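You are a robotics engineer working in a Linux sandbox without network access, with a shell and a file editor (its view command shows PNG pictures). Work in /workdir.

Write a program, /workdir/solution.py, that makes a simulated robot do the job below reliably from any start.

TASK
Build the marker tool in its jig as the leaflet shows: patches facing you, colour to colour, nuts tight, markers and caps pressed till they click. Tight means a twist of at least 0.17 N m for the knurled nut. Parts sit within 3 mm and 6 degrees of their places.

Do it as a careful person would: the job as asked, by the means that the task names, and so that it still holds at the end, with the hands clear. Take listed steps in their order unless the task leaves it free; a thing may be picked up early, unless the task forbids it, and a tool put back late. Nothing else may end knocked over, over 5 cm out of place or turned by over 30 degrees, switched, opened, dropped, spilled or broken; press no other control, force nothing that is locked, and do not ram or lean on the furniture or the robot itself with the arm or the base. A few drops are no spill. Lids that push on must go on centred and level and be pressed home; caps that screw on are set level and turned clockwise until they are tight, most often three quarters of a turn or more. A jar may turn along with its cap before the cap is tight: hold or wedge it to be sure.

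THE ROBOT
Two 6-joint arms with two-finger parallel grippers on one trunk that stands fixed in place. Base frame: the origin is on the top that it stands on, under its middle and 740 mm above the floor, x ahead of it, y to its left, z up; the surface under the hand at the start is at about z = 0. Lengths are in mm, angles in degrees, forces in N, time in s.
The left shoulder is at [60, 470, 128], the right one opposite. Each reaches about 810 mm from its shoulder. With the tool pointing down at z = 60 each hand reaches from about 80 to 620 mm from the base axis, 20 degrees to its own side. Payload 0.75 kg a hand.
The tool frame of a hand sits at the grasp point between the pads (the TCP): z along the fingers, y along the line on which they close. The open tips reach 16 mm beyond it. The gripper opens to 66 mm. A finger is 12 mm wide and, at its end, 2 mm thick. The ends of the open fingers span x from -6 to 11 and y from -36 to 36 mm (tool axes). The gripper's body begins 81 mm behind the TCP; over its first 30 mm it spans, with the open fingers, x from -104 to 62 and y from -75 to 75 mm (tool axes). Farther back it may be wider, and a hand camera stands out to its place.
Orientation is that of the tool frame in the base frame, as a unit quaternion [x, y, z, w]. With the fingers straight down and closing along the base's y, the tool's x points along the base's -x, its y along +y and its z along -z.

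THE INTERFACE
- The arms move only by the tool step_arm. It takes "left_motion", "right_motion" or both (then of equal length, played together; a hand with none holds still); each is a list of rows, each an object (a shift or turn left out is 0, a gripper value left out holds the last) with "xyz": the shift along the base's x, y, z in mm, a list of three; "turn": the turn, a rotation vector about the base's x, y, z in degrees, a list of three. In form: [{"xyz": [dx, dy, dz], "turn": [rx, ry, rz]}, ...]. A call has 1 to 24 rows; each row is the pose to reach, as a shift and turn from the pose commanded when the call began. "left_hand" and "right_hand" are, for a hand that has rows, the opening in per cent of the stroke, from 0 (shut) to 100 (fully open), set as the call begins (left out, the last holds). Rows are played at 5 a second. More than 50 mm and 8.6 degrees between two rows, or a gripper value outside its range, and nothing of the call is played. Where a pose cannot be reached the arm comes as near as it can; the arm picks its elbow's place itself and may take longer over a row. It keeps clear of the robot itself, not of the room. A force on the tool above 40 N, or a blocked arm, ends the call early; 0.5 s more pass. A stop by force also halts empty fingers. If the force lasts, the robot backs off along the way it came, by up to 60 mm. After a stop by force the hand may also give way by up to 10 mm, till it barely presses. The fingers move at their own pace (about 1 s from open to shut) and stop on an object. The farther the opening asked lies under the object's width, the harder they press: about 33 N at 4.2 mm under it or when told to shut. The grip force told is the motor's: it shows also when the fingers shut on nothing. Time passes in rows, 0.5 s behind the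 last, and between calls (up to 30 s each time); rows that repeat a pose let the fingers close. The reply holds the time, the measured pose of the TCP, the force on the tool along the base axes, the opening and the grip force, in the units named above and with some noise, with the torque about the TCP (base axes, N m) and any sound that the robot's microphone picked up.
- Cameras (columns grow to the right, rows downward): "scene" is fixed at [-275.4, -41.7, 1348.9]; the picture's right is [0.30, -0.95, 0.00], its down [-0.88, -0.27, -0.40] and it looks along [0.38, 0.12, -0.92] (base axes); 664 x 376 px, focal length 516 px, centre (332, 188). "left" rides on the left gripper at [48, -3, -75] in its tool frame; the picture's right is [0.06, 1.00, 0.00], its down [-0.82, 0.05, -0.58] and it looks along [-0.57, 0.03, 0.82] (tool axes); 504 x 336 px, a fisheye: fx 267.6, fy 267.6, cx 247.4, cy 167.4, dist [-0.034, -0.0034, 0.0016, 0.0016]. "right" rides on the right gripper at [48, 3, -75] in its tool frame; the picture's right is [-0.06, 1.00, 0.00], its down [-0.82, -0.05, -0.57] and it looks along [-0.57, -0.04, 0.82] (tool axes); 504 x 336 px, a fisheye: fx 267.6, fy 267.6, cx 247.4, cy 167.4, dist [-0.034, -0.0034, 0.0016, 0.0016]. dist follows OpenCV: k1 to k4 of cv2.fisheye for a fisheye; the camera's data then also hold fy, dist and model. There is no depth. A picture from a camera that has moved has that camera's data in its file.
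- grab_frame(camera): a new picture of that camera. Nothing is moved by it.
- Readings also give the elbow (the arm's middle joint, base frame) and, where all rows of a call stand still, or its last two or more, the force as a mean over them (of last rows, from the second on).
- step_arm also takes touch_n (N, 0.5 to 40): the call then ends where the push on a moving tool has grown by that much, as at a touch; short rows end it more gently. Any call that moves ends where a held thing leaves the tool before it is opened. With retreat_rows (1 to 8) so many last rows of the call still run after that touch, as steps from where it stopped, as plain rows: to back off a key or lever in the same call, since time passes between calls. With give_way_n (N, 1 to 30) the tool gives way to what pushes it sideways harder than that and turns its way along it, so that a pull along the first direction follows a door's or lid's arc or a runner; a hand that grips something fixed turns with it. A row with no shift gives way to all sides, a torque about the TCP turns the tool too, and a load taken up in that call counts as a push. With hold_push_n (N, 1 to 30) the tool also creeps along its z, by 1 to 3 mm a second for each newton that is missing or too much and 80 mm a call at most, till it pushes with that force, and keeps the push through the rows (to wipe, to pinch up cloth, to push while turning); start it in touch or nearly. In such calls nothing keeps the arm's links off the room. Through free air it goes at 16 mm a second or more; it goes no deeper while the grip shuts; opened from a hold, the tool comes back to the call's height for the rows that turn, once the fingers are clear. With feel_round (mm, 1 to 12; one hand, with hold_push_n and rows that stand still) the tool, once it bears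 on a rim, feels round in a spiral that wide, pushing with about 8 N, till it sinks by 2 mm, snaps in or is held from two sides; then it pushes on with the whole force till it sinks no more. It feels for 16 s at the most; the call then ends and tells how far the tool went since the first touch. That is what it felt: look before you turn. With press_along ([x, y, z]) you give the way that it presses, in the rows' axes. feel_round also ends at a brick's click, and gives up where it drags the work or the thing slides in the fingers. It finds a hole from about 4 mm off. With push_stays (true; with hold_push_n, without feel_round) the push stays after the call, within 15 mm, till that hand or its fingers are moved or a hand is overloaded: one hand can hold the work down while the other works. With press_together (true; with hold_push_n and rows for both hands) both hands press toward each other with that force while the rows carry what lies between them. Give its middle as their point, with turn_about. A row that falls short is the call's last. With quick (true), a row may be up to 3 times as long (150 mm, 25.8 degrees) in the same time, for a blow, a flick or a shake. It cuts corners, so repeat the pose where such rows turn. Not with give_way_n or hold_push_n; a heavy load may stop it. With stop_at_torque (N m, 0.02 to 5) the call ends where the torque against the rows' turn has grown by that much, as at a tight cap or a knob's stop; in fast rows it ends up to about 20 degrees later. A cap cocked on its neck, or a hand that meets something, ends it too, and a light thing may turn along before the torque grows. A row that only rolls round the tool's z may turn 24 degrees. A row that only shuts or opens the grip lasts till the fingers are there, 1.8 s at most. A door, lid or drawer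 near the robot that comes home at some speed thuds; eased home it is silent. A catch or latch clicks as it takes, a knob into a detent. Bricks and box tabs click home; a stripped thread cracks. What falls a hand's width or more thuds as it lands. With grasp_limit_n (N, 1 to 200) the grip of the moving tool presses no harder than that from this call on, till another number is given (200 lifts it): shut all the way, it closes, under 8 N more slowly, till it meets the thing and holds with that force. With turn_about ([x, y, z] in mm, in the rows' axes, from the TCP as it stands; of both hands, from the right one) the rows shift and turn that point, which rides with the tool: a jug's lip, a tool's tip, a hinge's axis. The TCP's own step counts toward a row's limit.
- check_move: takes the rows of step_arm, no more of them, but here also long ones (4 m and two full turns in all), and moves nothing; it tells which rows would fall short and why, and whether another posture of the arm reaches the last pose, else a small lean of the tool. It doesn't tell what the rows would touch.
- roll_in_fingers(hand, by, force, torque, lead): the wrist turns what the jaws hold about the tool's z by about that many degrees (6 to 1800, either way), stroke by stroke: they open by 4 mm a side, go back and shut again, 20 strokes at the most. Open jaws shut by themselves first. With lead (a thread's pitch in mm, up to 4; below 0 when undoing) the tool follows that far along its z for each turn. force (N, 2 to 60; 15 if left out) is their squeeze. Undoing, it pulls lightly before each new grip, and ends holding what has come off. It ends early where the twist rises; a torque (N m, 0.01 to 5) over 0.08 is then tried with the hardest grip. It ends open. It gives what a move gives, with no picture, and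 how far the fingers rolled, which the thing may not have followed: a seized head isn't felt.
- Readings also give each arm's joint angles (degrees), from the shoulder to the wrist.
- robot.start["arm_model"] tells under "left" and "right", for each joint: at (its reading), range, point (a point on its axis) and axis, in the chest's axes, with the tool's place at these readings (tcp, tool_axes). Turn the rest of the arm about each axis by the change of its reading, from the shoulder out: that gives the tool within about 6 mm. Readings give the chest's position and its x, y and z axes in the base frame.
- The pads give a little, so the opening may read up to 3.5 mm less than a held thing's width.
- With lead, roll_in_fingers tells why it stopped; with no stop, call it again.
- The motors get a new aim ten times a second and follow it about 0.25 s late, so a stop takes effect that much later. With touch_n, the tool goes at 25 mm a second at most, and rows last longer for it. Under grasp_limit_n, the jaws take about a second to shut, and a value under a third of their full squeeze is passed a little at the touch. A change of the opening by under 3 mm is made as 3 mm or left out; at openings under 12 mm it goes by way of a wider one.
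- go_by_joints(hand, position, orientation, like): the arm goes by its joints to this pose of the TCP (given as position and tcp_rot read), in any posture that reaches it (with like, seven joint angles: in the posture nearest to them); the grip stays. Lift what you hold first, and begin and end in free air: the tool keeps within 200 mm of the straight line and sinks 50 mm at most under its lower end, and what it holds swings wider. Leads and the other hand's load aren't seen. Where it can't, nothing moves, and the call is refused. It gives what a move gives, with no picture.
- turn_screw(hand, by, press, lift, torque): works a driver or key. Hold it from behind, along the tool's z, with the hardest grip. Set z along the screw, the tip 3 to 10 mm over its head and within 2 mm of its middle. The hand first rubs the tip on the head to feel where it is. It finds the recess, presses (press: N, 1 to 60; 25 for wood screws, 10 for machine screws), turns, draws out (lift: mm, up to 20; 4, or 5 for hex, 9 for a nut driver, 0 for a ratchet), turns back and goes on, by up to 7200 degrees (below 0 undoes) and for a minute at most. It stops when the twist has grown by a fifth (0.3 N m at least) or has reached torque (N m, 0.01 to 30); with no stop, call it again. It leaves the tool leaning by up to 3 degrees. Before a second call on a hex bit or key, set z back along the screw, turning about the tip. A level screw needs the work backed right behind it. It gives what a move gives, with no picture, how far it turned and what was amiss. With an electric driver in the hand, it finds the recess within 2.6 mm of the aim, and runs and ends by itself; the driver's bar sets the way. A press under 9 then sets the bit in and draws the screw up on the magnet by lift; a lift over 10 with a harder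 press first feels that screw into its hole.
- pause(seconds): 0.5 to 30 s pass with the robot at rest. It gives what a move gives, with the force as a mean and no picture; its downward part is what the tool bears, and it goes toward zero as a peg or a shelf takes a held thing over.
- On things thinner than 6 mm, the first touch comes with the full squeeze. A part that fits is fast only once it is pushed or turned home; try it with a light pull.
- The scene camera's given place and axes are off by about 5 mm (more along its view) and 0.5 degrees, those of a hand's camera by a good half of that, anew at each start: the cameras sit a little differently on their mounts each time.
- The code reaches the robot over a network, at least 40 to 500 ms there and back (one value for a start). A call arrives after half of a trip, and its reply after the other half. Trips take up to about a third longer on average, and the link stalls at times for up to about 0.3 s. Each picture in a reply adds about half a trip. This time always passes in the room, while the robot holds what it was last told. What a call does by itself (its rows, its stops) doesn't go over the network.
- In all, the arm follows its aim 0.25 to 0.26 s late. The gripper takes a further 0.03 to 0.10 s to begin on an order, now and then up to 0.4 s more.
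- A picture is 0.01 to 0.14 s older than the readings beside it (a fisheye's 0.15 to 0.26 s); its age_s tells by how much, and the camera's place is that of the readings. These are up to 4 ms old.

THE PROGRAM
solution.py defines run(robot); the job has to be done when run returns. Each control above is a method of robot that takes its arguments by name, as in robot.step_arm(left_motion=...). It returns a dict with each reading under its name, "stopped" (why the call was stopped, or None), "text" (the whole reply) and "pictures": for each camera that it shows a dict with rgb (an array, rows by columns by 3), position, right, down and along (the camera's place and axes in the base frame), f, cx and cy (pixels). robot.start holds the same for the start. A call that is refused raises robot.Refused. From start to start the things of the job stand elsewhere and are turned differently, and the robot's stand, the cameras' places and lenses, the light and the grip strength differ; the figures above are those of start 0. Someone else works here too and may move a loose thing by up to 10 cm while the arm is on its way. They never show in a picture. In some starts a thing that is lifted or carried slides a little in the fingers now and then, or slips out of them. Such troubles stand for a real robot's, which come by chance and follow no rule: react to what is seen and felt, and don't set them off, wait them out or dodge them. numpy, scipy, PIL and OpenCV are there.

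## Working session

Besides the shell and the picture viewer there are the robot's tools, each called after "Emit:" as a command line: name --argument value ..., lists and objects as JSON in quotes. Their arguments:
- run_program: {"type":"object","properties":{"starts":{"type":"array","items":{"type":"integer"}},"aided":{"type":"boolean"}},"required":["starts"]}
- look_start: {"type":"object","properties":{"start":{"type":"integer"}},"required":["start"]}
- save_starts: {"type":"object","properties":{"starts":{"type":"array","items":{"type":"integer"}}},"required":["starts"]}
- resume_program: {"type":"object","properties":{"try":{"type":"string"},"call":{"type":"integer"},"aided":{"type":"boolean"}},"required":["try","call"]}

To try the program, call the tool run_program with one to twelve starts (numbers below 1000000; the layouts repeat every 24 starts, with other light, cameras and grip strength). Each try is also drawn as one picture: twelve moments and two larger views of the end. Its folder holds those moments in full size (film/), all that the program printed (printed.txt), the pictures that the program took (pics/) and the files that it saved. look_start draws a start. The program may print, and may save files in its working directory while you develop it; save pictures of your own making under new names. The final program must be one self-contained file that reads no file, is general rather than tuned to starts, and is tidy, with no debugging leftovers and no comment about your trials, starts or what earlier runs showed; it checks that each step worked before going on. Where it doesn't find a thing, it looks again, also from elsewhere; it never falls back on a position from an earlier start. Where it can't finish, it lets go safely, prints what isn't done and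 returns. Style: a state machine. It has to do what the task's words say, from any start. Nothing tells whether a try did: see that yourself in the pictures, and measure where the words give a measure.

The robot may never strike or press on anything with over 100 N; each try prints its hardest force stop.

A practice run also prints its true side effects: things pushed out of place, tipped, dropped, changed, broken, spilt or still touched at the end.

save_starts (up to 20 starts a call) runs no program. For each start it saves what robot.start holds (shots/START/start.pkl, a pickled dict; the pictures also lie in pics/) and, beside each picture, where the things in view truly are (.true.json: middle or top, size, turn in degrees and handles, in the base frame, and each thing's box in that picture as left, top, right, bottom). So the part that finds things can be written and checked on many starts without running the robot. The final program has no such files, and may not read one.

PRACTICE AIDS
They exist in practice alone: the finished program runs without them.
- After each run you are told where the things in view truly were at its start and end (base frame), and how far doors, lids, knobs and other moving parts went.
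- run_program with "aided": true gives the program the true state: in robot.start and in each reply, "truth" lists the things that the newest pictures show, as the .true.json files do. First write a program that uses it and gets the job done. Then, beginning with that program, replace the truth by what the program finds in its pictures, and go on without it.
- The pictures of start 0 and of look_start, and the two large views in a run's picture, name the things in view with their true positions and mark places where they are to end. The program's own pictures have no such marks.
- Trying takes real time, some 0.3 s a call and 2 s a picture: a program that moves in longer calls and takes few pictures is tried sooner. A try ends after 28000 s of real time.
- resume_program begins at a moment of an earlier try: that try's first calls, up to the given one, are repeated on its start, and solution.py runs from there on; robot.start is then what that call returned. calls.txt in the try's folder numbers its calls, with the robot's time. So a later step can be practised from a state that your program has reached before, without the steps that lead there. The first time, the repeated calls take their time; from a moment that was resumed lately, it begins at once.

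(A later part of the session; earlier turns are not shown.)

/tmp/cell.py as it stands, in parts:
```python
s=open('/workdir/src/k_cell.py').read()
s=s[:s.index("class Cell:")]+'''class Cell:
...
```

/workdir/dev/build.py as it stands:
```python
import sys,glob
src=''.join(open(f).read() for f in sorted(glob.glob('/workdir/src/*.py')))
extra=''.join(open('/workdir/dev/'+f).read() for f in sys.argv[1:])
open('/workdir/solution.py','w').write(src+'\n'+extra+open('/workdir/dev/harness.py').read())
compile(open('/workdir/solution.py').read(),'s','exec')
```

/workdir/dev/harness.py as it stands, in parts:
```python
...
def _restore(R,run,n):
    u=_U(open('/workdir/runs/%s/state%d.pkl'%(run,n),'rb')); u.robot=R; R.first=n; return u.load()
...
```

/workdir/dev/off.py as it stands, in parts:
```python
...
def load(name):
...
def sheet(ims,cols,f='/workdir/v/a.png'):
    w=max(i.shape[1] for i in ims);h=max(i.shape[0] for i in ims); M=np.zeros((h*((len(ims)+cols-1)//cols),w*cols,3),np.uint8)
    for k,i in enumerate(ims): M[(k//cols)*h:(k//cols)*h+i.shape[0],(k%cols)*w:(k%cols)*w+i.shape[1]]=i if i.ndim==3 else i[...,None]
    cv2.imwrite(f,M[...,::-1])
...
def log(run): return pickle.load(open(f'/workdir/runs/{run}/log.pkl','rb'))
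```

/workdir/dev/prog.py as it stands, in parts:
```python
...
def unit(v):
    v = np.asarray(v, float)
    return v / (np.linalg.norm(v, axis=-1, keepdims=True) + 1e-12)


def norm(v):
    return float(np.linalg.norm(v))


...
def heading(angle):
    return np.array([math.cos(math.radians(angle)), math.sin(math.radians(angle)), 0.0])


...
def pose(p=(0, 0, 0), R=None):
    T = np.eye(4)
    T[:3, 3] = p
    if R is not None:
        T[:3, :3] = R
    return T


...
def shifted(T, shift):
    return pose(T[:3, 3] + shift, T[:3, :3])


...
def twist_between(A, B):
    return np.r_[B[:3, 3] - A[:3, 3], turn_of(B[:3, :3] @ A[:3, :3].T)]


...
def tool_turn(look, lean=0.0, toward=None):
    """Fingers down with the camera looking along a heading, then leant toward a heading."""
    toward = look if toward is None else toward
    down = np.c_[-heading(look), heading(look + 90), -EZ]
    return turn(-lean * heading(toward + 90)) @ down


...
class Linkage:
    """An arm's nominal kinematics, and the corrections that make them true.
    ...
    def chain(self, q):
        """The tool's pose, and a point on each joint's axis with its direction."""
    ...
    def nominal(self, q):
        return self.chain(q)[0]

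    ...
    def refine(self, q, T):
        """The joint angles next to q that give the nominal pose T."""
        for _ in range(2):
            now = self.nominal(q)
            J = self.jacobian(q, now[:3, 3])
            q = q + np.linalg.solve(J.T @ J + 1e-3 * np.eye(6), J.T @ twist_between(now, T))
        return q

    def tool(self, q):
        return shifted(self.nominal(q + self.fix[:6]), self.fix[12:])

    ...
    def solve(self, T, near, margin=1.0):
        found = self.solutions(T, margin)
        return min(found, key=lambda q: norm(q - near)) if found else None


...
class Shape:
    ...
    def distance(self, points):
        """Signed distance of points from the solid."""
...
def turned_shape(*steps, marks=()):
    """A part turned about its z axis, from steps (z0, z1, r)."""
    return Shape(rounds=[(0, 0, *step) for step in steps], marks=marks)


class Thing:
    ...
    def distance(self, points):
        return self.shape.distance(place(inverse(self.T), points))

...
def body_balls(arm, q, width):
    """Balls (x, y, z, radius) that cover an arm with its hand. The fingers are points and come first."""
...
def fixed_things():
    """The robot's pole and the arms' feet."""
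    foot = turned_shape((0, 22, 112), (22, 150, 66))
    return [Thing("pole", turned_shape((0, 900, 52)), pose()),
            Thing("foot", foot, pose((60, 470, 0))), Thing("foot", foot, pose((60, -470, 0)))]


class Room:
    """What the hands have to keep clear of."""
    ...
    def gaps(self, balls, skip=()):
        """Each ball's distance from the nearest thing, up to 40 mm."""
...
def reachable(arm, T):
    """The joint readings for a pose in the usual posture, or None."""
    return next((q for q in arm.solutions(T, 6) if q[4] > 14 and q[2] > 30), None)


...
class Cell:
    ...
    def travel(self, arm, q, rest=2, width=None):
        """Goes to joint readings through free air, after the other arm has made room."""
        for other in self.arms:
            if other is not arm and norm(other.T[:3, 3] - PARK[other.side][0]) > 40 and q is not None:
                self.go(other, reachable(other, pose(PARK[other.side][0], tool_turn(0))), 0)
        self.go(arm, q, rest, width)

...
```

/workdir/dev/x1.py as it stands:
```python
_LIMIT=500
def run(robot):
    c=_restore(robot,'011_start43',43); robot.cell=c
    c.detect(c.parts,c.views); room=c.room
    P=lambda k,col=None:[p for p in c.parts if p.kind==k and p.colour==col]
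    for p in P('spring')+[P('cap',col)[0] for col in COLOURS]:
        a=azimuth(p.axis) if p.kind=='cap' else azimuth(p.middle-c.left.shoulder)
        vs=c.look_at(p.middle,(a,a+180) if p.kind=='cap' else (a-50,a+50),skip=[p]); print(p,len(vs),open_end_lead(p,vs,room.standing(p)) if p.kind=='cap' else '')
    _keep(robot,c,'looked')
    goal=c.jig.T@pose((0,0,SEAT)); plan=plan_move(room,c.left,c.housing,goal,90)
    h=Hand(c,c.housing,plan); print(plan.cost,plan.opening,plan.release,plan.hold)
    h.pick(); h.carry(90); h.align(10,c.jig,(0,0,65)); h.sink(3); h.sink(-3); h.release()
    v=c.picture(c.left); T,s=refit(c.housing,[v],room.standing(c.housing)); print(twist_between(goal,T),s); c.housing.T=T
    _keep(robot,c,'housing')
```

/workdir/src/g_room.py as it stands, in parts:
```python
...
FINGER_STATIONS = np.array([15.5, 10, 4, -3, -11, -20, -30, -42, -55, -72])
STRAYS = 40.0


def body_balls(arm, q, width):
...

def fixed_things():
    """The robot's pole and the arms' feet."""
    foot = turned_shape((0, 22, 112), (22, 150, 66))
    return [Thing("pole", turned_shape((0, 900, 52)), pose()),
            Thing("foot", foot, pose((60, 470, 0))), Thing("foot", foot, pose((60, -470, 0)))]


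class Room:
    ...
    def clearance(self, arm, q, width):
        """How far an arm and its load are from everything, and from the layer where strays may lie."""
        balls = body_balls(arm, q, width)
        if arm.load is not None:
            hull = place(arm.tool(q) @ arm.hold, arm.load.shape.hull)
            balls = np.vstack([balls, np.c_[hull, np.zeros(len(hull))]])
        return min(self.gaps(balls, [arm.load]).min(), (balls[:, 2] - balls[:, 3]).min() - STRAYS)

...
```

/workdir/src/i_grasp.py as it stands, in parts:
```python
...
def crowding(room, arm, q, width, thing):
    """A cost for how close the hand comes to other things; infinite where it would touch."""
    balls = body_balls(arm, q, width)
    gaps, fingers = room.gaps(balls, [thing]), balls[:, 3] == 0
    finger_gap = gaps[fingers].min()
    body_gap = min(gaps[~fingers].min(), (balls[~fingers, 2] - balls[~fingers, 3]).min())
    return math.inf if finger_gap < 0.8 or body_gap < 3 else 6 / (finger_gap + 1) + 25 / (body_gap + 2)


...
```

Emit:
resume_program --try "011_start43" --call 43 --aided true

```text
start 43: the program ran to its end; ended at 118 s after 10 calls; force stops 0; side effects: none; picture: runs/012_start43/film.png
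truly, at the start (base frame, mm): tool housing middle [368.0, 206.0, 49.0], turned -38.0 degrees; retaining plate middle [312.0, 497.0, 21.0], turned -88.0 degrees; coil spring middle [193.0, 495.0, 10.0], turned 87.0 degrees; orange plunger middle [157.0, 275.0, 25.0], turned 104.0 degrees; coil spring middle [417.0, 457.0, 15.0], turned 174.0 degrees; purple plunger middle [372.0, 315.0, 25.0], turned -138.0 degrees; coil spring middle [492.0, 497.0, 15.0], turned -133.0 degrees; teal plunger middle [182.0, 417.0, 25.0], turned 27.0 degrees; orange marker middle [418.0, -76.0, 69.0], turned 74.0 degrees; orange marker cap middle [372.0, 76.0, 8.0], turned -20.0 degrees; purple marker middle [404.0, -126.0, 69.0], turned 74.0 degrees; purple marker cap middle [107.0, 155.0, 8.0], turned -159.0 degrees; teal marker middle [433.0, -26.0, 69.0], turned 74.0 degrees; teal marker cap middle [165.0, 100.0, 8.0], turned -32.0 degrees; knurled nut middle [229.0, -99.0, 8.0], turned 116.0 degrees; knurled nut middle [247.0, -46.0, 8.0], turned -99.0 degrees
truly, at the end (base frame, mm): tool housing middle [368.0, 206.0, 49.0], turned -38.0 degrees; retaining plate middle [312.0, 497.0, 21.0], turned -88.0 degrees; coil spring middle [193.0, 495.0, 10.0], turned 87.0 degrees; orange plunger middle [157.0, 275.0, 25.0], turned 104.0 degrees; coil spring middle [417.0, 457.0, 15.0], turned 174.0 degrees; purple plunger middle [372.0, 315.0, 25.0], turned -138.0 degrees; coil spring middle [492.0, 497.0, 15.0], turned -133.0 degrees; teal plunger middle [182.0, 417.0, 25.0], turned 27.0 degrees; orange marker middle [418.0, -76.0, 69.0], turned 74.0 degrees; orange marker cap middle [372.0, 76.0, 8.0], turned -20.0 degrees; purple marker middle [404.0, -126.0, 69.0], turned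 74.0 degrees; purple marker cap middle [107.0, 155.0, 8.0], turned -159.0 degrees; teal marker middle [433.0, -26.0, 69.0], turned 74.0 degrees; teal marker cap middle [165.0, 100.0, 8.0], turned -32.0 degrees; knurled nut middle [229.0, -99.0, 8.0], turned 116.0 degrees; knurled nut middle [247.0, -46.0, 8.0], turned -99.0 degrees
spring 2 
spring 2 
Traceback (most recent call last):
  File "solution.py", line 1705, in run
    try: _run0(R)
         ~~~~~^^^
  File "solution.py", line 1660, in run
    vs=c.look_at(p.middle,(a,a+180) if p.kind=='cap' else (a-50,a+50),skip=[p]); print(p,len(vs),open_end_lead(p,vs,room.standing(p)) if p.kind=='cap' else '')
  File "solution.py", line 1484, in look_at
    views.append(self.look_from(arm, q))
                 ~~~~~~~~~~~~~~^^^^^^^^
  File "solution.py", line 1474, in look_from
    self.travel(arm, q, width=66 if arm.load is None else None)
    ~~~~~~~~~~~^^^^^^^^^^^^^^^^^^^^^^^^^^^^^^^^^^^^^^^^^^^^^^^^
  File "solution.py", line 1465, in travel
    self.go(arm, q, rest, width)
    ~~~~~~~^^^^^^^^^^^^^^^^^^^^^
  File "solution.py", line 1471, in go
    arm.follow(way, rest=rest, width=width)
    ~~~~~~~~~~^^^^^^^^^^^^^^^^^^^^^^^^^^^^^
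  File "solution.py", line 302, in follow
    raise Trouble(f"the {self.side} arm was stopped: {reply['stopped']}")
<run_path>.Trouble: the left arm was stopped: out of reach

real 56 s cpu 37 s
```

```bash
cd /workdir/dev; cat > t22.py <<'E'
from off import *
D=log('012_start43')
for n,k,r in D['log']:
    print(n,len(k.get('left_motion',[])),r.get('left_joint angles'),r['stopped'], r['_arms'][0]['aim_q'])
print(D['log'][-1][2]['text']); print(np.array([w['xyz']+w['turn'] for w in D['log'][-1][1]['left_motion']]))
ims=[r['pictures']['left']['rgb'] for n,k,r in D['log'] if n=='grab_frame']; sheet(ims,2)
E
python3 t22.py
```

```text
step_arm 0 [-0.7, -23.9, 0.0, 106.1, 0.5, 96.0, -0.9] None [ -0.3  -24.07 106.01   0.21  95.9   -0.36]
step_arm 9 [-7.7, 16.3, 0.0, 97.6, 5.6, 63.7, -58.0] None [ -0.3  -24.07 106.01   0.21  95.9   -0.36]
grab_frame 0 None None [ -7.25  16.41  97.01   4.89  62.88 -57.19]
step_arm 16 [-0.3, 16.4, 0.0, 97.8, -4.4, 63.6, 52.5] None [ -7.25  16.41  97.01   4.89  62.88 -57.19]
grab_frame 0 None None [ 0.02 16.42 97.08 -4.66 64.4  53.12]
step_arm 16 [-2.6, 4.6, 0.0, 116.0, 5.3, 58.1, -58.3] None [ 0.02 16.42 97.08 -4.66 64.4  53.12]
grab_frame 0 None None [ -2.14   2.96 116.13   4.74  57.33 -57.78]
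step_arm 16 [6.1, 4.0, 0.0, 115.7, -5.1, 58.1, 54.6] None [ -2.14   2.96 116.13   4.74  57.33 -57.78]
grab_frame 0 None None [  6.24   2.83 114.66  -5.    58.51  54.81]
step_arm 14 [0.9, -27.2, 0.0, 146.9, -6.9, 70.4, -35.1] None [  6.24   2.83 114.66  -5.    58.51  54.81]
time_s: 118.1
left_position: [202.4, 490.4, 78.1]
left_tcp_rot: [0.331, 0.938, 0.026, -0.1]
left_force: [8.6, -1.0, -2.3]
left_ft_torque: [-0.05, -0.29, -0.02]
left_width: 66.0
left_grip_force: 0.1
left_joint angles: [0.9, -27.2, 0.0, 146.9, -6.9, 70.4, -35.1]
left_elbow: [-24.2, 471.2, 422.0]
left hand out of reach, approached as far as the arm can: row 12 (row 12: the arm would meet the robot's body; short by 6.0 mm and 2.0 degrees)
right_position: [294.8, -468.8, 263.8]
right_tcp_rot: [-0.012, 1.0, -0.006, 0.004]
right_force: [3.2, 0.4, 0.3]
right_ft_torque: [-0.04, -0.04, 0.07]
right_width: 66.0
right_grip_force: 0.0
right_joint angles: [0.9, -23.5, 0.0, 106.5, -0.7, 96.5, -0.6]
right_elbow: [-5.1, -471.1, 427.0]
left joints allow a turn about the tool's z of: [0.0, -70.0]
chest position: [0.0, -0.1, 127.8]
chest axes: [[1.0, 0.0, 0.0], [0.0, 1.0, 0.0], [0.0, 0.0, 1.0]]
[[ -17.73    4.98    2.11    0.89    1.67   -7.21]
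 [ -35.65    9.75    3.69    1.61    3.39  -14.42]
 [ -53.7    14.31    4.73    2.17    5.13  -21.64]
 [ -71.88   18.65    5.24    2.56    6.89  -28.87]
 [ -90.13   22.76    5.2     2.77    8.66  -36.09]
 [-108.44   26.64    4.62    2.8    10.42  -43.32]
 [-126.76   30.28    3.49    2.66   12.17  -50.55]
 [-145.07   33.69    1.83    2.33   13.88  -57.78]
 [-163.33   36.87   -0.37    1.81   15.54  -65.01]
 [-181.51   39.8    -3.11    1.1    17.14  -72.24]
 [-199.57   42.5    -6.38    0.2    18.66  -79.47]
 [-217.49   44.96  -10.18   -0.9    20.09  -86.69]
 [-217.49   44.96  -10.18   -0.9    20.09  -86.69]
 [-217.49   44.96  -10.18   -0.9    20.09  -86.69]]
```

View /workdir/v/a.png

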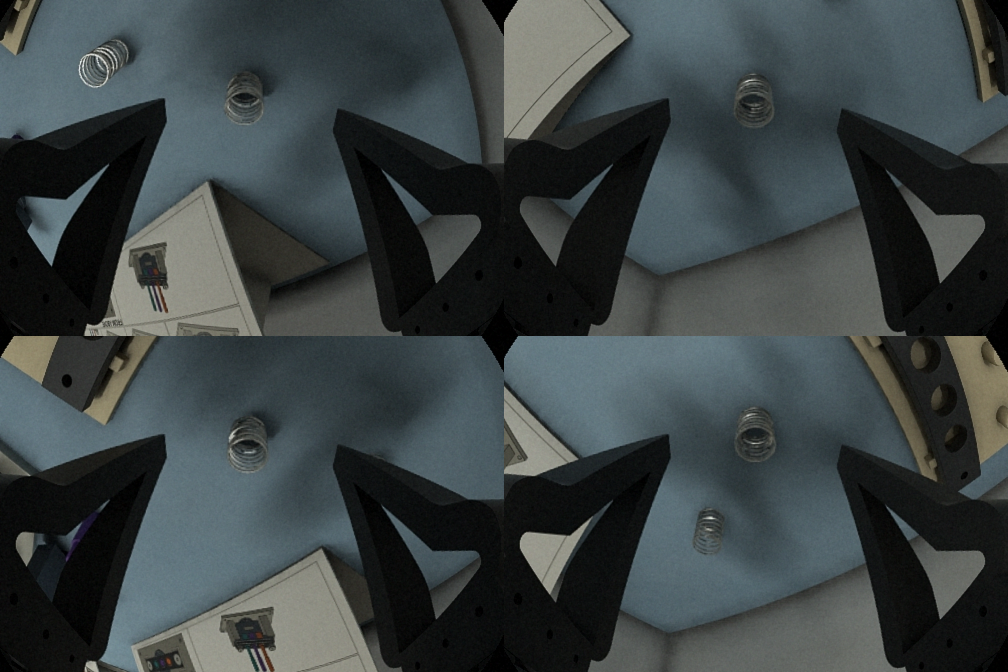

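```bash
cd /workdir; cat > dev/x2.py <<'E'
_LIMIT=500
def run(robot):
    c=_restore(robot,'011_start43',43); robot.cell=c; arm=c.left
    c.travel(arm,reachable(arm,pose((280,380,200),tool_turn(0))))
    rng=np.random.default_rng(0); out=[]; t0=_tm.time(); room=Room()
    for it in range(40000):
        if _tm.time()-t0>200 or len(out)>900: break
        if rng.random()<0.7: p=np.array([60,470,0])+heading(rng.uniform(-110,30))*rng.uniform(100,230)
        else: p=heading(rng.uniform(0,90))*rng.uniform(70,190)
        p[2]=rng.uniform(15,130); R=tool_turn(rng.uniform(-180,180),rng.uniform(0,45),rng.uniform(-180,180))
        q=reachable(arm,pose(p,R))
        if q is None: continue
        g=room.gaps(body_balls(arm,q,40)).min()
        if not -8<g<39: continue
        T=arm.tool(q); q1=arm.solve(shifted(T,unit(np.array([280,380,200])-p)*60),q)
        if q1 is None: continue
        rows=arm.rows([arm.nominal(arm.q+(q1-arm.q)*t) for t in(.33,.66,1)]+[arm.nominal(q)])
        r=robot.check_move(left_motion=rows); out.append((q,r['text']))
    _pk.dump(out,open('probe.pkl','wb')); print(len(out)); 
    for q,t in out[:8]: print(q,t)
E
python3 dev/build.py x2.py
```

```text
(no output)
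```

Emit:
resume_program --try "011_start43" --call 43

```text
start 43: the program ran to its end; ended at 159 s after 903 calls; force stops 0; side effects: none; picture: runs/013_start43/film.png
truly, at the start (base frame, mm): tool housing middle [368.0, 206.0, 49.0], turned -38.0 degrees; retaining plate middle [312.0, 497.0, 21.0], turned -88.0 degrees; coil spring middle [193.0, 495.0, 10.0], turned 87.0 degrees; orange plunger middle [157.0, 275.0, 25.0], turned 104.0 degrees; coil spring middle [417.0, 457.0, 15.0], turned 174.0 degrees; purple plunger middle [372.0, 315.0, 25.0], turned -138.0 degrees; coil spring middle [492.0, 497.0, 15.0], turned -133.0 degrees; teal plunger middle [182.0, 417.0, 25.0], turned 27.0 degrees; orange marker middle [418.0, -76.0, 69.0], turned 74.0 degrees; orange marker cap middle [372.0, 76.0, 8.0], turned -20.0 degrees; purple marker middle [404.0, -126.0, 69.0], turned 74.0 degrees; purple marker cap middle [107.0, 155.0, 8.0], turned -159.0 degrees; teal marker middle [433.0, -26.0, 69.0], turned 74.0 degrees; teal marker cap middle [165.0, 100.0, 8.0], turned -32.0 degrees; knurled nut middle [229.0, -99.0, 8.0], turned 116.0 degrees; knurled nut middle [247.0, -46.0, 8.0], turned -99.0 degrees
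truly, at the end (base frame, mm): tool housing middle [368.0, 206.0, 49.0], turned -38.0 degrees; retaining plate middle [312.0, 497.0, 21.0], turned -88.0 degrees; coil spring middle [193.0, 495.0, 10.0], turned 87.0 degrees; orange plunger middle [157.0, 275.0, 25.0], turned 104.0 degrees; coil spring middle [417.0, 457.0, 15.0], turned 174.0 degrees; purple plunger middle [372.0, 315.0, 25.0], turned -138.0 degrees; coil spring middle [492.0, 497.0, 15.0], turned -133.0 degrees; teal plunger middle [182.0, 417.0, 25.0], turned 27.0 degrees; orange marker middle [418.0, -76.0, 69.0], turned 74.0 degrees; orange marker cap middle [372.0, 76.0, 8.0], turned -20.0 degrees; purple marker middle [404.0, -126.0, 69.0], turned 74.0 degrees; purple marker cap middle [107.0, 155.0, 8.0], turned -159.0 degrees; teal marker middle [433.0, -26.0, 69.0], turned 74.0 degrees; teal marker cap middle [165.0, 100.0, 8.0], turned -32.0 degrees; knurled nut middle [229.0, -99.0, 8.0], turned 116.0 degrees; knurled nut middle [247.0, -46.0, 8.0], turned -99.0 degrees
901
[ 111.17   -2.32  152.99  -20.85   68.85 -123.23] left hand would fall short: row 3, 4 (row 3: the arm would meet the robot's body; short by 40.0 mm and 258.0 degrees; no clear posture reaches the last pose from here)
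[ 30.14 -30.43 144.57  24.61  82.58 -77.  ] every row is in reach
[ 89.46  -0.16 113.48  11.1   56.07 -76.75] every row is in reach
[ -7.09 -22.38 156.54   4.95  55.18 -46.48] left hand would fall short: row 4 (row 4: the arm would meet the robot's body; short by 47.0 mm and 0.0 degrees; no clear posture reaches the last pose from here)
[  50.73  -19.48  151.39   21.64   51.67 -166.1 ] left hand would fall short: row 3, 4 (row 3: joint 6 at its end (1 is at the shoulder); short by 4.0 mm and 11.0 degrees; another posture of the arm reaches the last pose)
[ -4.34 -51.06 150.49 -12.81  67.2   -2.61] every row is in reach
[  73.8    27.66   69.78    6.23   86.7  -124.18] left hand would fall short: row 3, 4 (row 3: joint 6 at its end (1 is at the shoulder); short by 26.0 mm and 55.0 degrees; another posture of the arm reaches the last pose)
[  77.35   29.35   77.28    1.26   77.34 -130.42] left hand would fall short: row 3, 4 (row 3: joint 6 at its end (1 is at the shoulder); short by 26.0 mm and 49.0 degrees; another posture of the arm reaches the last pose)
real 102 s cpu 8 s
```

```bash
cd /workdir/dev; cat > t22.py <<'E'
from off import *
import collections,re
out=pickle.load(open('/workdir/runs/013_start43/probe.pkl','rb')); L=Linkage('left')
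print(collections.Counter(re.sub(r'[\d.]+ (mm|deg)','',t)[:110] for q,t in out).most_common(12))
F=fixed_things(); rows=[]
for q,t in out:
    ok='every row' in t; bad="robot's body" in t
    if not(ok or bad): continue
    b=body_balls(L,q,66); fi=b[:,3]==0; T=L.nominal(q); _,P,_=L.chain(q)
    g=[(F[k].distance(b[:,:3])-b[:,3]) for k in(0,1)]
    m=re.search(r'short by ([\d.]+) mm and ([\d.]+)',t)
    rows.append((ok,g[0][fi].min(),g[0][~fi].min(),g[1][fi].min(),g[1][~fi].min(),np.argmin(g[1][~fi]),q[2],q[4],np.hypot(*(T[:2,3]-(60,470))),T[2,3],float(m[1]) if m else 0,float(m[2]) if m else 0,'row 3' in t))
R=np.array(rows,float); 
A=R[R[:,2]>60]; A=A[np.argsort(np.minimum(A[:,3],A[:,4]))]; g=np.minimum(A[:,3],A[:,4])
for lo in range(-20,45,5): s=(g>=lo)&(g<lo+5); print('foot',lo,s.sum(),A[s,0].sum())
A=R[R[:,2]<60]; g=np.minimum(A[:,1],A[:,2])
for lo in range(-20,45,5): s=(g>=lo)&(g<lo+5); print('pole',lo,s.sum(),A[s,0].sum())
A=R[R[:,2]>60]; print(A[(A[:,0]==0)&(np.minimum(A[:,3],A[:,4])>10)][:40].round(0))
E
python3 t22.py
```

```text
[('every row is in reach', 588), ("left hand would fall short: row 4 (row 4: the arm would meet the robot's body; short by  and rees; no clear po", 163), ('left hand would fall short: row 3, 4 (row 3: joint 6 at its end (1 is at the shoulder); short by  and rees; an', 104), ("left hand would fall short: row 3, 4 (row 3: the arm would meet the robot's body; short by  and rees; no clear", 25), ('left hand would fall short: row 2, 3, 4 (row 2: joint 6 at its end (1 is at the shoulder); short by  and rees;', 6), ('left hand would fall short: row 3, 4 (row 3: joint 6 at its end (1 is at the shoulder); short by  and rees; no', 4), ("left hand would fall short: row 3, 4 (row 3: the arm would meet the robot's body; short by  and rees; another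 ", 3), ("left hand would fall short: row 2, 3, 4 (row 2: the arm can't take that pose from this posture; short by  and ", 2), ("left hand would fall short: row 3, 4 (row 3: the arm can't take that pose from this posture; short by  and ree", 2), ('left hand would fall short: row 3 (row 3: joint 6 at its end (1 is at the shoulder); short by  and rees; anoth', 1), ('left hand would fall short: row 4 (row 4: joint 6 at its end (1 is at the shoulder); short by  and rees; no cl', 1), ("left hand would fall short: row 4 (row 4: the arm would meet the robot's body; short by  and rees; another pos", 1)]
foot -20 2 0.0
foot -15 12 3.0
foot -10 26 7.0
foot -5 46 14.0
foot 0 42 12.0
foot 5 33 10.0
foot 10 38 17.0
foot 15 41 20.0
foot 20 39 22.0
foot 25 38 30.0
foot 30 26 21.0
foot 35 18 13.0
foot 40 24 24.0
pole -20 1 1.0
pole -15 1 1.0
pole -10 13 13.0
pole -5 27 27.0
pole 0 27 27.0
pole 5 34 34.0
pole 10 19 19.0
pole 15 20 20.0
pole 20 17 17.0
pole 25 19 19.0
pole 30 18 18.0
pole 35 11 11.0
pole 40 2 2.0
[[  0. 411. 361.  34.  56.  15. 141.  86. 118.  85.  14.   0.   0.]
 [  0. 313. 285.  39.  69.   0. 137.  85. 134.  70.  13.   0.   0.]
 [  0. 281. 275.  14.  36.   0. 144.  87. 122.  98.   5.   0.   0.]
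 [  0. 217. 178.  10.  16.   0. 149.  68. 125.  41.  46. 171.   1.]
 [  0. 219. 195.  20.  20.  13. 156.  57. 154.  33.  18.   0.   0.]
 [  0. 243. 222.  40.  24.   7. 159.  58. 181.  32.  25.   0.   0.]
 [  0. 384. 367.  15.  36.   7. 154.  46. 168.  18.  19.   0.   0.]
 [  0. 214. 191.  27.  12.   6. 150.  76. 149.  74.  33.   0.   0.]
 [  0. 374. 352.  12.  46.   0. 143.  81. 110.  49.  47.   0.   0.]
 [  0. 262. 272.  21.  18.   0. 160.  46. 187.  30.  34.   0.   0.]
 [  0. 322. 332.  30.  18.   6. 150.  71. 159.  59.   8.   0.   0.]
 [  0. 206. 181.  25.  45.  13. 145.  78. 136.  63.  15.   4.   1.]
 [  0. 327. 271.  19.  28.   7. 146.  73. 126.  57.  36.   0.   0.]
 [  0. 389. 378.  19.  26.  13. 156.  46. 166.  33.  12.   0.   0.]
 [  0. 310. 285.  28.  45.  14. 142.  88. 110. 101.   4.   0.   0.]
 [  0. 362. 311.  37.  61.   7. 139.  77. 155.  56.  13.   0.   0.]
 [  0. 281. 224.  12.  27.   0. 147.  68. 131.  36.  60.   0.   0.]
 [  0. 321. 298.  25.  27.   6. 149.  59. 165.  48.   9.   0.   0.]
 [  0. 408. 375.  21.  12.  13. 154.  53. 164.  53.  11.   0.   0.]
 [  0. 420. 318.  18.  20.  13. 151.  70. 141.  69.  17.   0.   0.]
 [  0. 218. 213.  40.  23.   0. 153.  61. 171.  51.  19.  77.   1.]
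 [  0. 427. 324.  16.  21.   7. 156.  49. 169.  23.  19.   0.   0.]
 [  0. 320. 337.  21.  42.  13. 148.  65. 169.  42.  12.   0.   0.]
 [  0. 344. 287.  26.  45.   0. 143.  81. 125.  64.  13.   0.   0.]
 [  0. 431. 354.  16.  14.  15. 151.  71. 133.  71.  25.   0.   0.]
 [  0. 199.  98.  19.  78.  15. 135.  80. 144.  27.  24. 101.   1.]
 [  0. 331. 302.  21.  43.  14. 142.  93. 103.  99.  24.   0.   0.]
 [  0. 443. 313.  18.  29.   7. 147.  73. 139.  93.  10.   0.   0.]
 [  0. 342. 303.  19.  20.   0. 155.  52. 175.  29.  24.   0.   0.]
 [  0. 315. 298.  15.  38.  13. 153.  53. 155.  26.   8.   0.   0.]
 [  0. 314. 263.  14.  32.  14. 143.  91.  97.  90.  35.   0.   0.]
 [  0. 324. 209.  23.  31.  13. 145.  85. 135.  85.  10.   0.   0.]
 [  0. 358. 353.  16.  36.   6. 143.  80. 116.  65.  21.   0.   0.]
 [  0. 215. 207.  30.  30.   6. 154.  53. 173.  21.  15.   0.   0.]
 [  0. 216. 171.  19.  22.   0. 147.  72. 125.  52.  41. 158.   1.]
 [  0. 419. 376.  19.  16.  13. 149.  73. 140.  79.  22.   0.   0.]
 [  0. 394. 359.  40.  12.  13. 162.  35. 193.  65.   4.   0.   0.]
 [  0. 281. 242.  16.  32.   7. 153.  62. 145.  22.  10.   0.   0.]
 [  0. 168. 158.  34.  40.   6. 154.  39. 200.  24.  10.   0.   0.]
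 [  0. 424. 347.  31.  53.  13. 140.  84. 137.  85.   9.   0.   0.]]
```

```bash
cd /workdir/dev; cat > t22.py <<'E'
from off import *
import collections,re
from scipy.optimize import minimize
out=pickle.load(open('/workdir/runs/013_start43/probe.pkl','rb')); L=Linkage('left')
Ts=[];y=[];Q=[]
for q,t in out:
    ok='every row' in t; bad="robot's body" in t and 'row 3' not in t
    T=L.nominal(q)
    if (ok or bad) and np.hypot(*(T[:2,3]-(60,470)))<260: Ts.append(T); y.append(ok); Q.append(q)
Ts=np.array(Ts); y=np.array(y); Q=np.array(Q); print(len(y),y.mean())
def feat(x):
    pts=np.array([(x[2],0,z) for z in np.linspace(x[3],-200,12)]+[(x[4],s*x[5],x[6]) for s in(-1,1)])
    P=np.einsum('nij,kj->nki',Ts[:,:3,:3],pts)+Ts[:,None,:3,3]
    d=np.hypot(np.hypot(P[...,0]-60,P[...,1]-470),np.maximum(P[...,2]-x[0],0))
    d[:,12:]+=x[7]; d[:,:12]+=np.linspace(0,x[8],12)
    return d.min(1)-x[1]
def loss(x): return np.logaddexp(0,-feat(x)*(2*y-1)/2).sum()
rng=np.random.default_rng(0); best=None
for i in range(12):
    r=minimize(loss,np.array([100,130,0,-20,0,50,-90,0,0])+rng.normal(0,25,9),method='Powell')
    if best is None or r.fun<best.fun: best=r; print(r.fun,r.x,((feat(r.x)>0)!=y).sum())
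f=feat(best.x); print(np.sort(f[~y])[-15:],np.sort(f[y])[:15])
# in the frame turned with joint 1: does the azimuth matter?
bad=(f>0)!=y; print(np.c_[Q[bad],f[bad]])
E
python3 t22.py
```

```text
537 0.6945996275605214
128.4776562135081 [  5.84 156.64  -9.02 -13.94   6.33  37.34  -9.38  15.58 -96.02] 45
117.92275193839549 [   4.42  147.09   -6.18   -0.58   -0.38   32.51  -19.4    -5.43 -100.6 ] 43
117.47416682468388 [   5.88  145.38   -6.68    0.51    0.44   32.12  -19.95   -6.46 -104.02] 43
116.47891995526412 [   8.2   134.12   -4.76   12.59   -1.74   30.38  -25.9   -21.6  -110.02] 40
116.45276821279066 [   7.36  133.97   -5.2    13.53   -1.77   30.87  -25.12  -21.49 -111.08] 41
[ 1.08  1.17  1.4   1.85  2.96  2.99  4.22  4.31  4.49  6.08  9.46  9.53 11.46 12.02 15.71] [-17.08 -10.32  -9.6   -8.3   -7.7   -5.65  -5.38  -5.09  -4.87  -4.3   -3.79  -3.02  -2.25  -1.89  -1.87]
[[  33.32   -4.67  137.19    0.23   85.09 -132.2     1.08]
 [  72.04  -14.92  146.71  -13.55   62.81  -39.35   -0.73]
 [ -52.49  -70.21  154.42   12.47   80.21 -128.35   -7.7 ]
 [  21.08  -29.17  145.56    8.38   83.32   78.93   -1.89]
 [  -9.52  -26.13  157.02  -11.61   52.31   11.09   -5.09]
 [  38.31  -16.87  143.65  -16.52   86.75  -90.04   -0.3 ]
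 [  40.61  -21.18  141.82   -3.8    88.19   23.25    0.86]
 [  16.18   -4.91  138.68   11.3    77.4   -91.61    9.53]
 [  33.22  -20.78  148.76    8.25   58.92  102.34    0.16]
 [  -5.36  -40.3   156.1    -5.05   63.42    4.14   -3.79]
 [ -20.97  -33.4   146.87   -0.9    72.7   -73.66    4.49]
 [  62.65   -6.51  147.62  -28.7    73.29   33.86   -1.66]
 [ -36.71  -38.79  153.01   30.48   91.95   10.8    -8.3 ]
 [  61.15  -13.18  153.88   31.12   52.6    92.21    1.85]
 [  21.87  -42.18  161.64  -13.49   35.17   87.37   11.46]
 [  15.16  -49.48  151.     -0.48   78.93 -141.29   -2.25]
 [ 106.51  -19.34  153.83  -13.48   38.57  128.39   15.71]
 [  19.    -39.62  153.01    0.16   67.85  -15.67    1.17]
 [ -12.69  -13.03  140.22   12.91   83.94   43.66    6.08]
 [ -14.64    2.55  143.57   28.83   68.06   56.3    -1.11]
 [ -28.91  -64.28  158.98   17.17   63.61 -115.68   -5.38]
 [  47.8    -8.65  147.12   18.95   59.03 -117.85   -4.87]
 [  13.66  -16.16  159.44  -58.04   36.89  112.47   -1.36]
 [ -16.49  -37.02  155.06   17.61   61.93   -1.4     0.36]
 [  40.02  -21.94  145.22   -9.33   82.53 -114.54   -9.6 ]
 [   0.17    2.39  143.7    16.65   74.08  -34.69  -10.32]
 [  48.52   -8.04  147.01  -21.69   60.66   92.5     2.96]
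 [  15.35  -39.73  150.92    9.78   65.37 -124.91    2.99]
 [  -1.65  -17.09  150.41    5.47   50.56   73.47   -1.87]
 [  13.4   -45.51  150.23    3.2    75.89   85.33   -5.65]
 [  38.49   -3.61  146.43   17.11   68.67  168.    -17.08]
 [  -8.74  -47.02  151.22   19.74   83.76   59.07   -4.3 ]
 [  15.62    2.29  137.94  -14.84   78.55  123.69   -0.99]
 [  32.38  -22.07  144.75  -19.01   89.08   29.71    4.22]
 [ -19.35  -11.69  142.88   14.98   86.65  -98.86   -1.07]
 [  22.17  -27.55  151.95    4.78   54.62  125.79    4.31]
 [  16.03  -45.3   151.47  -19.22   85.69   93.92    0.98]
 [  14.05  -22.91  153.3    -0.3    46.99   91.3    -3.02]
 [  97.72  -19.27  141.19    2.5    79.48  -71.48   12.02]
 [   7.54   -8.07  140.74   12.2    81.28  110.41    1.4 ]
 [  39.36    1.7   135.69   -7.38   81.49   82.86    9.46]]
```

```bash
cd /workdir/dev; cat > t22.py <<'E'
from off import *
import collections,re
from scipy.optimize import minimize
out=pickle.load(open('/workdir/runs/013_start43/probe.pkl','rb')); L=Linkage('left')
B=[];y=[];Q=[]
for q,t in out:
    ok='every row' in t; bad="robot's body" in t and 'row 3' not in t
    T=L.nominal(q)
    if (ok or bad) and np.hypot(*(T[:2,3]-(60,470)))<260: B.append(body_balls(L,q,66)); y.append(ok); Q.append(q)
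B=np.array(B); y=np.array(y); Q=np.array(Q); print(len(y),y.mean(),B.shape)
B=B[:,:120+21]; X=B[...,0]-60; Y=B[...,1]-470; Z=B[...,2]; r=B[...,3]
def box(x,X,Y):
    o=np.stack([np.maximum(X-x[0],-X-x[1]),np.abs(Y)-x[2],Z-x[3]],-1); return np.linalg.norm(np.maximum(o,0),axis=-1)+np.minimum(o.max(-1),0)-r
def cyl(x):
    o=np.stack([np.hypot(X,Y)-x[0],Z-x[1]],-1); return np.linalg.norm(np.maximum(o,0),axis=-1)+np.minimum(o.max(-1),0)-r
def cone(x):
    R=np.hypot(X,Y); a=np.radians(x[2]); return np.maximum(R-x[0],(R-x[0])*np.cos(a)+(Z-x[1])*np.sin(a))-r
M={'box':(lambda x:box(x,X,Y).min(1)-x[4],[100,100,100,70,15]),'cyl':(lambda x:cyl(x).min(1)-x[2],[110,70,15]),'cone':(lambda x:np.minimum(cone(x),cyl([x[3],150])).min(1),[120,30,40,70]),
 'boxr':(lambda x:box(x,X*np.cos(x[5]/57)+Y*np.sin(x[5]/57),Y*np.cos(x[5]/57)-X*np.sin(x[5]/57)).min(1)-x[4],[100,100,100,70,15,0])}
rng=np.random.default_rng(0)
for name,(feat,x0) in M.items():
    loss=lambda x: np.logaddexp(0,-feat(x)*(2*y-1)/2).sum()
    best=min((minimize(loss,np.array(x0)+rng.normal(0,12,len(x0)),method='Powell') for i in range(4)),key=lambda r:r.fun)
    f=feat(best.x); print(name,best.fun,best.x,((f>0)!=y).sum(),np.sort(f[~y])[-8:],np.sort(f[y])[:8])
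E
python3 t22.py
```

```text
537 0.6945996275605214 (537, 151, 4)
box 94.46749723392342 [49.06 58.75 43.1  37.32 65.48] 34 [ 3.36  4.33  4.51  7.    7.16  7.68  8.27 19.4 ] [-14.87  -7.96  -7.19  -7.04  -6.38  -6.15  -6.05  -3.66]
cyl 45.742897137316376 [106.96  78.46   7.8 ] 17 [ 0.58  0.78  0.85  1.42  4.43  6.46  9.75 13.78] [-3.23 -3.01 -2.36 -1.77 -0.75 -0.51 -0.36  0.4 ]
cone 44.19855414911079 [114.01  85.44  89.75 -22.  ] 17 [ 1.22  1.52  1.53  2.17  2.2   5.17  6.34 11.04] [-3.06 -2.55 -2.51 -1.61 -1.54 -0.07 -0.06 -0.01]
boxr 99.76104197624352 [126.78 104.74 121.1  106.35 -22.32  -5.51] 32 [ 2.    4.47  4.88  5.26  5.63  8.8  12.92 13.61] [-19.21 -12.03 -10.11 -10.02  -7.98  -7.95  -6.54  -6.19]
```

```bash
cd /workdir; python3 - <<'E'
s=open('src/g_room.py').read()
s=s.replace('''def fixed_things():''','''def guard_gap(arm, q, width):
    """How far the hand is from the zone round its arm's foot that the robot, going by its readings, keeps out of."""
    if norm((arm.nominal(q)[:3, 3] - arm.shoulder)[:2]) > 300:
        return math.inf
    balls = body_balls(arm, q - arm.fix[:6], width)
    return (FOOT_ZONE.distance(balls[:, :3] - arm.fix[12:] - arm.shoulder * (1, 1, 0)) - balls[:, 3]).min()


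def fixed_things():''').replace('''STRAYS = 40.0
''','''STRAYS = 40.0
FOOT_ZONE = turned_shape((0, 86, 115))
''').replace('''        return min(self.gaps(balls, [arm.load]).min(), (balls[:, 2] - balls[:, 3]).min() - STRAYS)''','''        return min(self.gaps(balls, [arm.load]).min(), (balls[:, 2] - balls[:, 3]).min() - STRAYS, guard_gap(arm, q, width))''')
open('src/g_room.py','w').write(s)
s=open('src/i_grasp.py').read()
s=s.replace('''    body_gap = min(gaps[~fingers].min(), (balls[~fingers, 2] - balls[~fingers, 3]).min())
''','''    body_gap = min(gaps[~fingers].min(), (balls[~fingers, 2] - balls[~fingers, 3]).min(), guard_gap(arm, q, width))
''')
open('src/i_grasp.py','w').write(s)
E
python3 dev/build.py x1.py
```

```text
(no output)
```

Emit:
resume_program --try "011_start43" --call 43

```text
start 43: the program ran to its end; ended at 193 s after 56 calls; force stops 0; side effects: none; picture: runs/014_start43/film.png
truly, at the start (base frame, mm): tool housing middle [368.0, 206.0, 49.0], turned -38.0 degrees; retaining plate middle [312.0, 497.0, 21.0], turned -88.0 degrees; coil spring middle [193.0, 495.0, 10.0], turned 87.0 degrees; orange plunger middle [157.0, 275.0, 25.0], turned 104.0 degrees; coil spring middle [417.0, 457.0, 15.0], turned 174.0 degrees; purple plunger middle [372.0, 315.0, 25.0], turned -138.0 degrees; coil spring middle [492.0, 497.0, 15.0], turned -133.0 degrees; teal plunger middle [182.0, 417.0, 25.0], turned 27.0 degrees; orange marker middle [418.0, -76.0, 69.0], turned 74.0 degrees; orange marker cap middle [372.0, 76.0, 8.0], turned -20.0 degrees; purple marker middle [404.0, -126.0, 69.0], turned 74.0 degrees; purple marker cap middle [107.0, 155.0, 8.0], turned -159.0 degrees; teal marker middle [433.0, -26.0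, 69.0], turned 74.0 degrees; teal marker cap middle [165.0, 100.0, 8.0], turned -32.0 degrees; knurled nut middle [229.0, -99.0, 8.0], turned 116.0 degrees; knurled nut middle [247.0, -46.0, 8.0], turned -99.0 degrees
truly, at the end (base frame, mm): tool housing middle [270.0, 215.0, 59.0], turned -90.0 degrees; retaining plate middle [312.0, 497.0, 21.0], turned -88.0 degrees; coil spring middle [193.0, 495.0, 10.0], turned 87.0 degrees; orange plunger middle [157.0, 275.0, 25.0], turned 104.0 degrees; purple plunger middle [372.0, 315.0, 25.0], turned -138.0 degrees; teal plunger middle [182.0, 417.0, 25.0], turned 27.0 degrees; orange marker middle [418.0, -76.0, 69.0], turned 74.0 degrees; orange marker cap middle [372.0, 76.0, 8.0], turned -20.0 degrees; purple marker middle [404.0, -126.0, 69.0], turned 74.0 degrees; purple marker cap middle [107.0, 155.0, 8.0], turned -159.0 degrees; teal marker middle [433.0, -26.0, 69.0], turned 74.0 degrees; teal marker cap middle [165.0, 100.0, 8.0], turned -32.0 degrees; knurled nut middle [229.0, -99.0, 8.0], turned 116.0 degrees; knurled nut middle [247.0, -46.0, 8.0], turned -99.0 degrees; clamp bar middle [368.0, -541.0, 8.0], turned -91.0 degrees; contour slice middle [325.0, -310.0, 31.0], turned -91.0 degrees
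spring 2 
spring 2 
spring 2 
orange cap 2 -0.4041197645998701
purple cap 2 0.608398485331823
teal cap 2 -0.3965803189351611
[72 t=159] looked
3.4824742744940256 54 54 [[-1.   0.   0.   2.7]
 [ 0.   1.   0.  -0. ]
 [ 0.   0.  -1.  74.5]
 [ 0.   0.   0.   1. ]]
  pick housing [-0.68 -0.23  0.19 -0.19  0.17 -0.12] 1
  pick housing [-0.13 -0.12  0.17  0.03  0.02 -0.  ] 0.99
  grip 33.5 [ 0.6   0.24 -0.14 -0.16  0.28 -0.24]
  hold [-1.18 -0.6  -1.53  0.12 -0.51  0.14] [0.72 0.71 0.44] 33.5
  hold [-0.2   0.17  0.16 -0.1  -0.07  0.08] [0.71 0.71 0.71] 33.5
  anchor [-0.6  -0.    0.07 -0.    0.01 -0.01] 0.85
  hold [-0.04 -0.25 -0.03  0.18 -0.02 -0.01] [0.68 0.68 0.68] 33.5
  anchor [-0.19  0.05  1.33 -0.08 -0.07 -0.17] 0.81
  aligned False [ 0.02 -0.43 13.7 ] [0.04 0.09 0.05]
  sink 3 [-0.08 -1.02  5.59 -0.21  0.01  0.21] [-2.   1.6  7.5] None None
  sink -3 [-0.28 -1.33  3.39 -0.21  0.01  0.04] [-1.7  0.8 22.5] None None
[-0.57  0.24  0.75 -0.11  0.24 -0.02] 0.9400348821554094
[99 t=193] housing
real 89 s cpu 34 s
```

```bash
cd /workdir/dev; cat >> off.py <<'E'
def trace(run,a=0,b=None,side='left'):
    D=log(run); L=Linkage(side); k0=side=='right'; G=D['log']
    for i,(n,k,r) in list(enumerate(G))[a:b]:
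        if side+'_position' not in r or n=='grab_frame': print(D['first']+i+1,n); continue
        T=pose(r[side+'_position'],Rotation.from_quat(r[side+'_tcp_rot']).as_matrix()); q=L.refine(np.delete(np.array(r[side+'_joint angles'],float),2),T)
        aim=G[min(i+1,len(G)-1)][2]['_arms'][k0]['aim_q']; L.fix=r['_arms'][k0]['fix']
        print(D['first']+i+1,n[:4],len(k.get(side+'_motion',[])),L.tool(q)[:3,3],'d',twist_between(T,L.nominal(aim)).round(1),'dq',aim-q,'F',np.array(r.get(side+'_mean force',r[side+'_force'])),r[side+'_width'],r['stopped'] or '')
def pics(run,calls=None):
    D=log(run); return [list(r['pictures'].values())[0]['rgb'] for i,(n,k,r) in enumerate(D['log']) if n=='grab_frame' and (calls is None or D['first']+i+1 in calls)]
def bright(i,g=1.7): return (255*np.clip(i*g/255,0,1)**0.75).astype(np.uint8)
E
python3 -c "
from off import *
trace('014_start43',29); sheet([bright(i) for i in pics('014_start43')[-6:]],3)"
```

```text
73 step 12 [373.98 203.24 113.53] d [ 3.   1.1 12.  -0.8 -1.3 -0.2] dq [-0.27 -1.35 -0.49 -0.25  0.32 -0.38] F [ 9.13 -8.   -1.24] 54.0 
74 grab_frame
75 step 4 [375.54 204.34  97.56] d [ 3.   0.4 -1.6  0.5 -0.1  0.1] dq [-0.11  0.6  -0.56 -0.45  0.17  0.11] F [ 1.4  -1.58  4.26] 54.0 
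76 grab_frame
77 step 4 [375.37 204.6   77.31] d [ 2.4 -0.  -2.7  0.4  0.1  0.1] dq [-0.08  0.74 -0.55 -0.31  0.15  0.15] F [ 0.8  -1.49  4.46] 54.0 
78 step 2 [375.28 204.79  75.09] d [ 3.  -0.6 -0.5  0.4  0.2  0.3] dq [-0.1   0.73 -1.   -0.24  0.67  0.28] F [-2.9  2.2  1.7] 54.0 
79 step 6 [374.48 205.59  73.65] d [ 3.8 -1.4  0.9  0.  -0.3  0.1] dq [-0.09  0.44 -0.87 -0.22  0.21  0.13] F [-6.74  4.98  0.23] 33.5 
80 step 6 [372.24 207.75  96.6 ] d [ 5.6 -3.2 18.5 -1.4 -2.   0.2] dq [-0.05 -1.56 -1.51 -0.22  0.6   0.21] F [ 0.84 -0.74 -8.28] 33.5 
81 grab_frame
82 step 9 [279.4  213.49 174.56] d [-2.6  0.1  9.8 -0.9 -1.7 -0.3] dq [ 0.73 -1.81  0.12 -0.67 -0.13  0.53] F [ 7.96 -8.07 -0.46] 33.5 
83 step 9 [274.3  212.96 105.18] d [ 0.7 -2.1 -2.4  0.6 -0.7 -0.7] dq [ 0.69  0.54 -0.17 -0.98 -0.39  0.42] F [ 0.85 -0.26  3.07] 33.5 
84 grab_frame
85 step 3 [273.58 212.9   98.05] d [ 1.6 -2.  -2.9  0.2 -0.9 -0.2] dq [ 0.5   0.46  0.03 -0.9  -0.86  0.69] F [ 0.65 -0.58  3.27] 33.5 
86 step 2 [274.78 212.39  95.89] d [ 2.7 -0.4 -1.3  0.5 -0.7  0.2] dq [ 0.18  0.42 -0.25 -0.9  -0.23  0.77] F [ 0.4 -1.7  2.3] 33.5 
87 grab_frame
88 step 2 [276.07 213.39  97.91] d [ 4.6 -4.1 13.2 -1.5 -2.   0.1] dq [ 0.18 -1.47 -0.96 -0.63 -0.03  0.5 ] F [ 1.1 -0.2 -7.9] 33.5 
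89 step 2 [275.47 212.39  97.59] d [ 4.3 -2.8  1.4 -0.1 -0.9  0.1] dq [ 0.14  0.36 -0.76 -0.74 -0.23  0.57] F [-6.6  7.5 -2. ] 33.5 
90 step 2 [275.57 212.39  97.69] d [ 2.6 -0.9  9.4 -1.2 -1.9  0.1] dq [ 0.19 -1.68  0.08 -0.78 -0.58  0.58] F [ 5.1 -6.8 -4.7] 33.5 
91 step 2 [275.57 212.49  97.79] d [ 2.6 -1.   9.3 -1.2 -1.9  0.1] dq [ 0.2  -1.66  0.07 -0.78 -0.59  0.59] F [ 4.68 -6.35 -4.77] 33.5 
92 step 2 [275.47 212.59  97.89] d [ 2.7 -1.1  9.2 -1.2 -1.9  0.1] dq [ 0.2  -1.63  0.05 -0.78 -0.61  0.59] F [ 4.42 -6.22 -4.95] 33.5 
93 step 2 [275.47 212.69  97.99] d [ 2.7 -1.2  9.1 -1.2 -1.9  0.1] dq [ 0.21 -1.61  0.04 -0.78 -0.62  0.6 ] F [ 4.16 -5.94 -4.78] 33.5 
94 step 5 [275.38 212.37  89.89] d [ 2.1 -0.2 -4.2  0.5 -0.6 -0.1] dq [ 0.22  0.64  0.1  -0.89 -0.72  0.5 ] F [-2.   1.6  7.5] 33.5 
95 step 4 [275.18 212.06  87.69] d [ 2.3  0.1 -8.   0.5 -0.6  0. ] dq [ 0.16  0.96  0.51 -0.9  -1.46  0.62] F [-1.7  0.8 22.5] 33.5 
96 step 2 [275.08 212.25  87.69] d [ 2.2 -1.2 -1.6  0.2 -0.5 -0. ] dq [ 0.17  0.44 -0.21 -0.61 -0.38  0.45] F [-2.8  3.5  3.4] 33.5 
97 step 4 [275.07 212.25  87.69] d [ 2.2 -1.2 -1.6  0.2 -0.4 -0.2] dq [ 0.1   0.44 -0.21 -0.48 -0.39  0.16] F [ 1.21 -0.08  0.9 ] 54.5 
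98 step 7 [275.11 212.09 132.07] d [ 1.8 -4.7 11.6 -1.5 -2.  -0.4] dq [ 0.61 -1.35 -0.73 -0.6  -0.36  0.43] F [ 1.41 -0.61 -6.71] 54.5 
99 grab_frame
```

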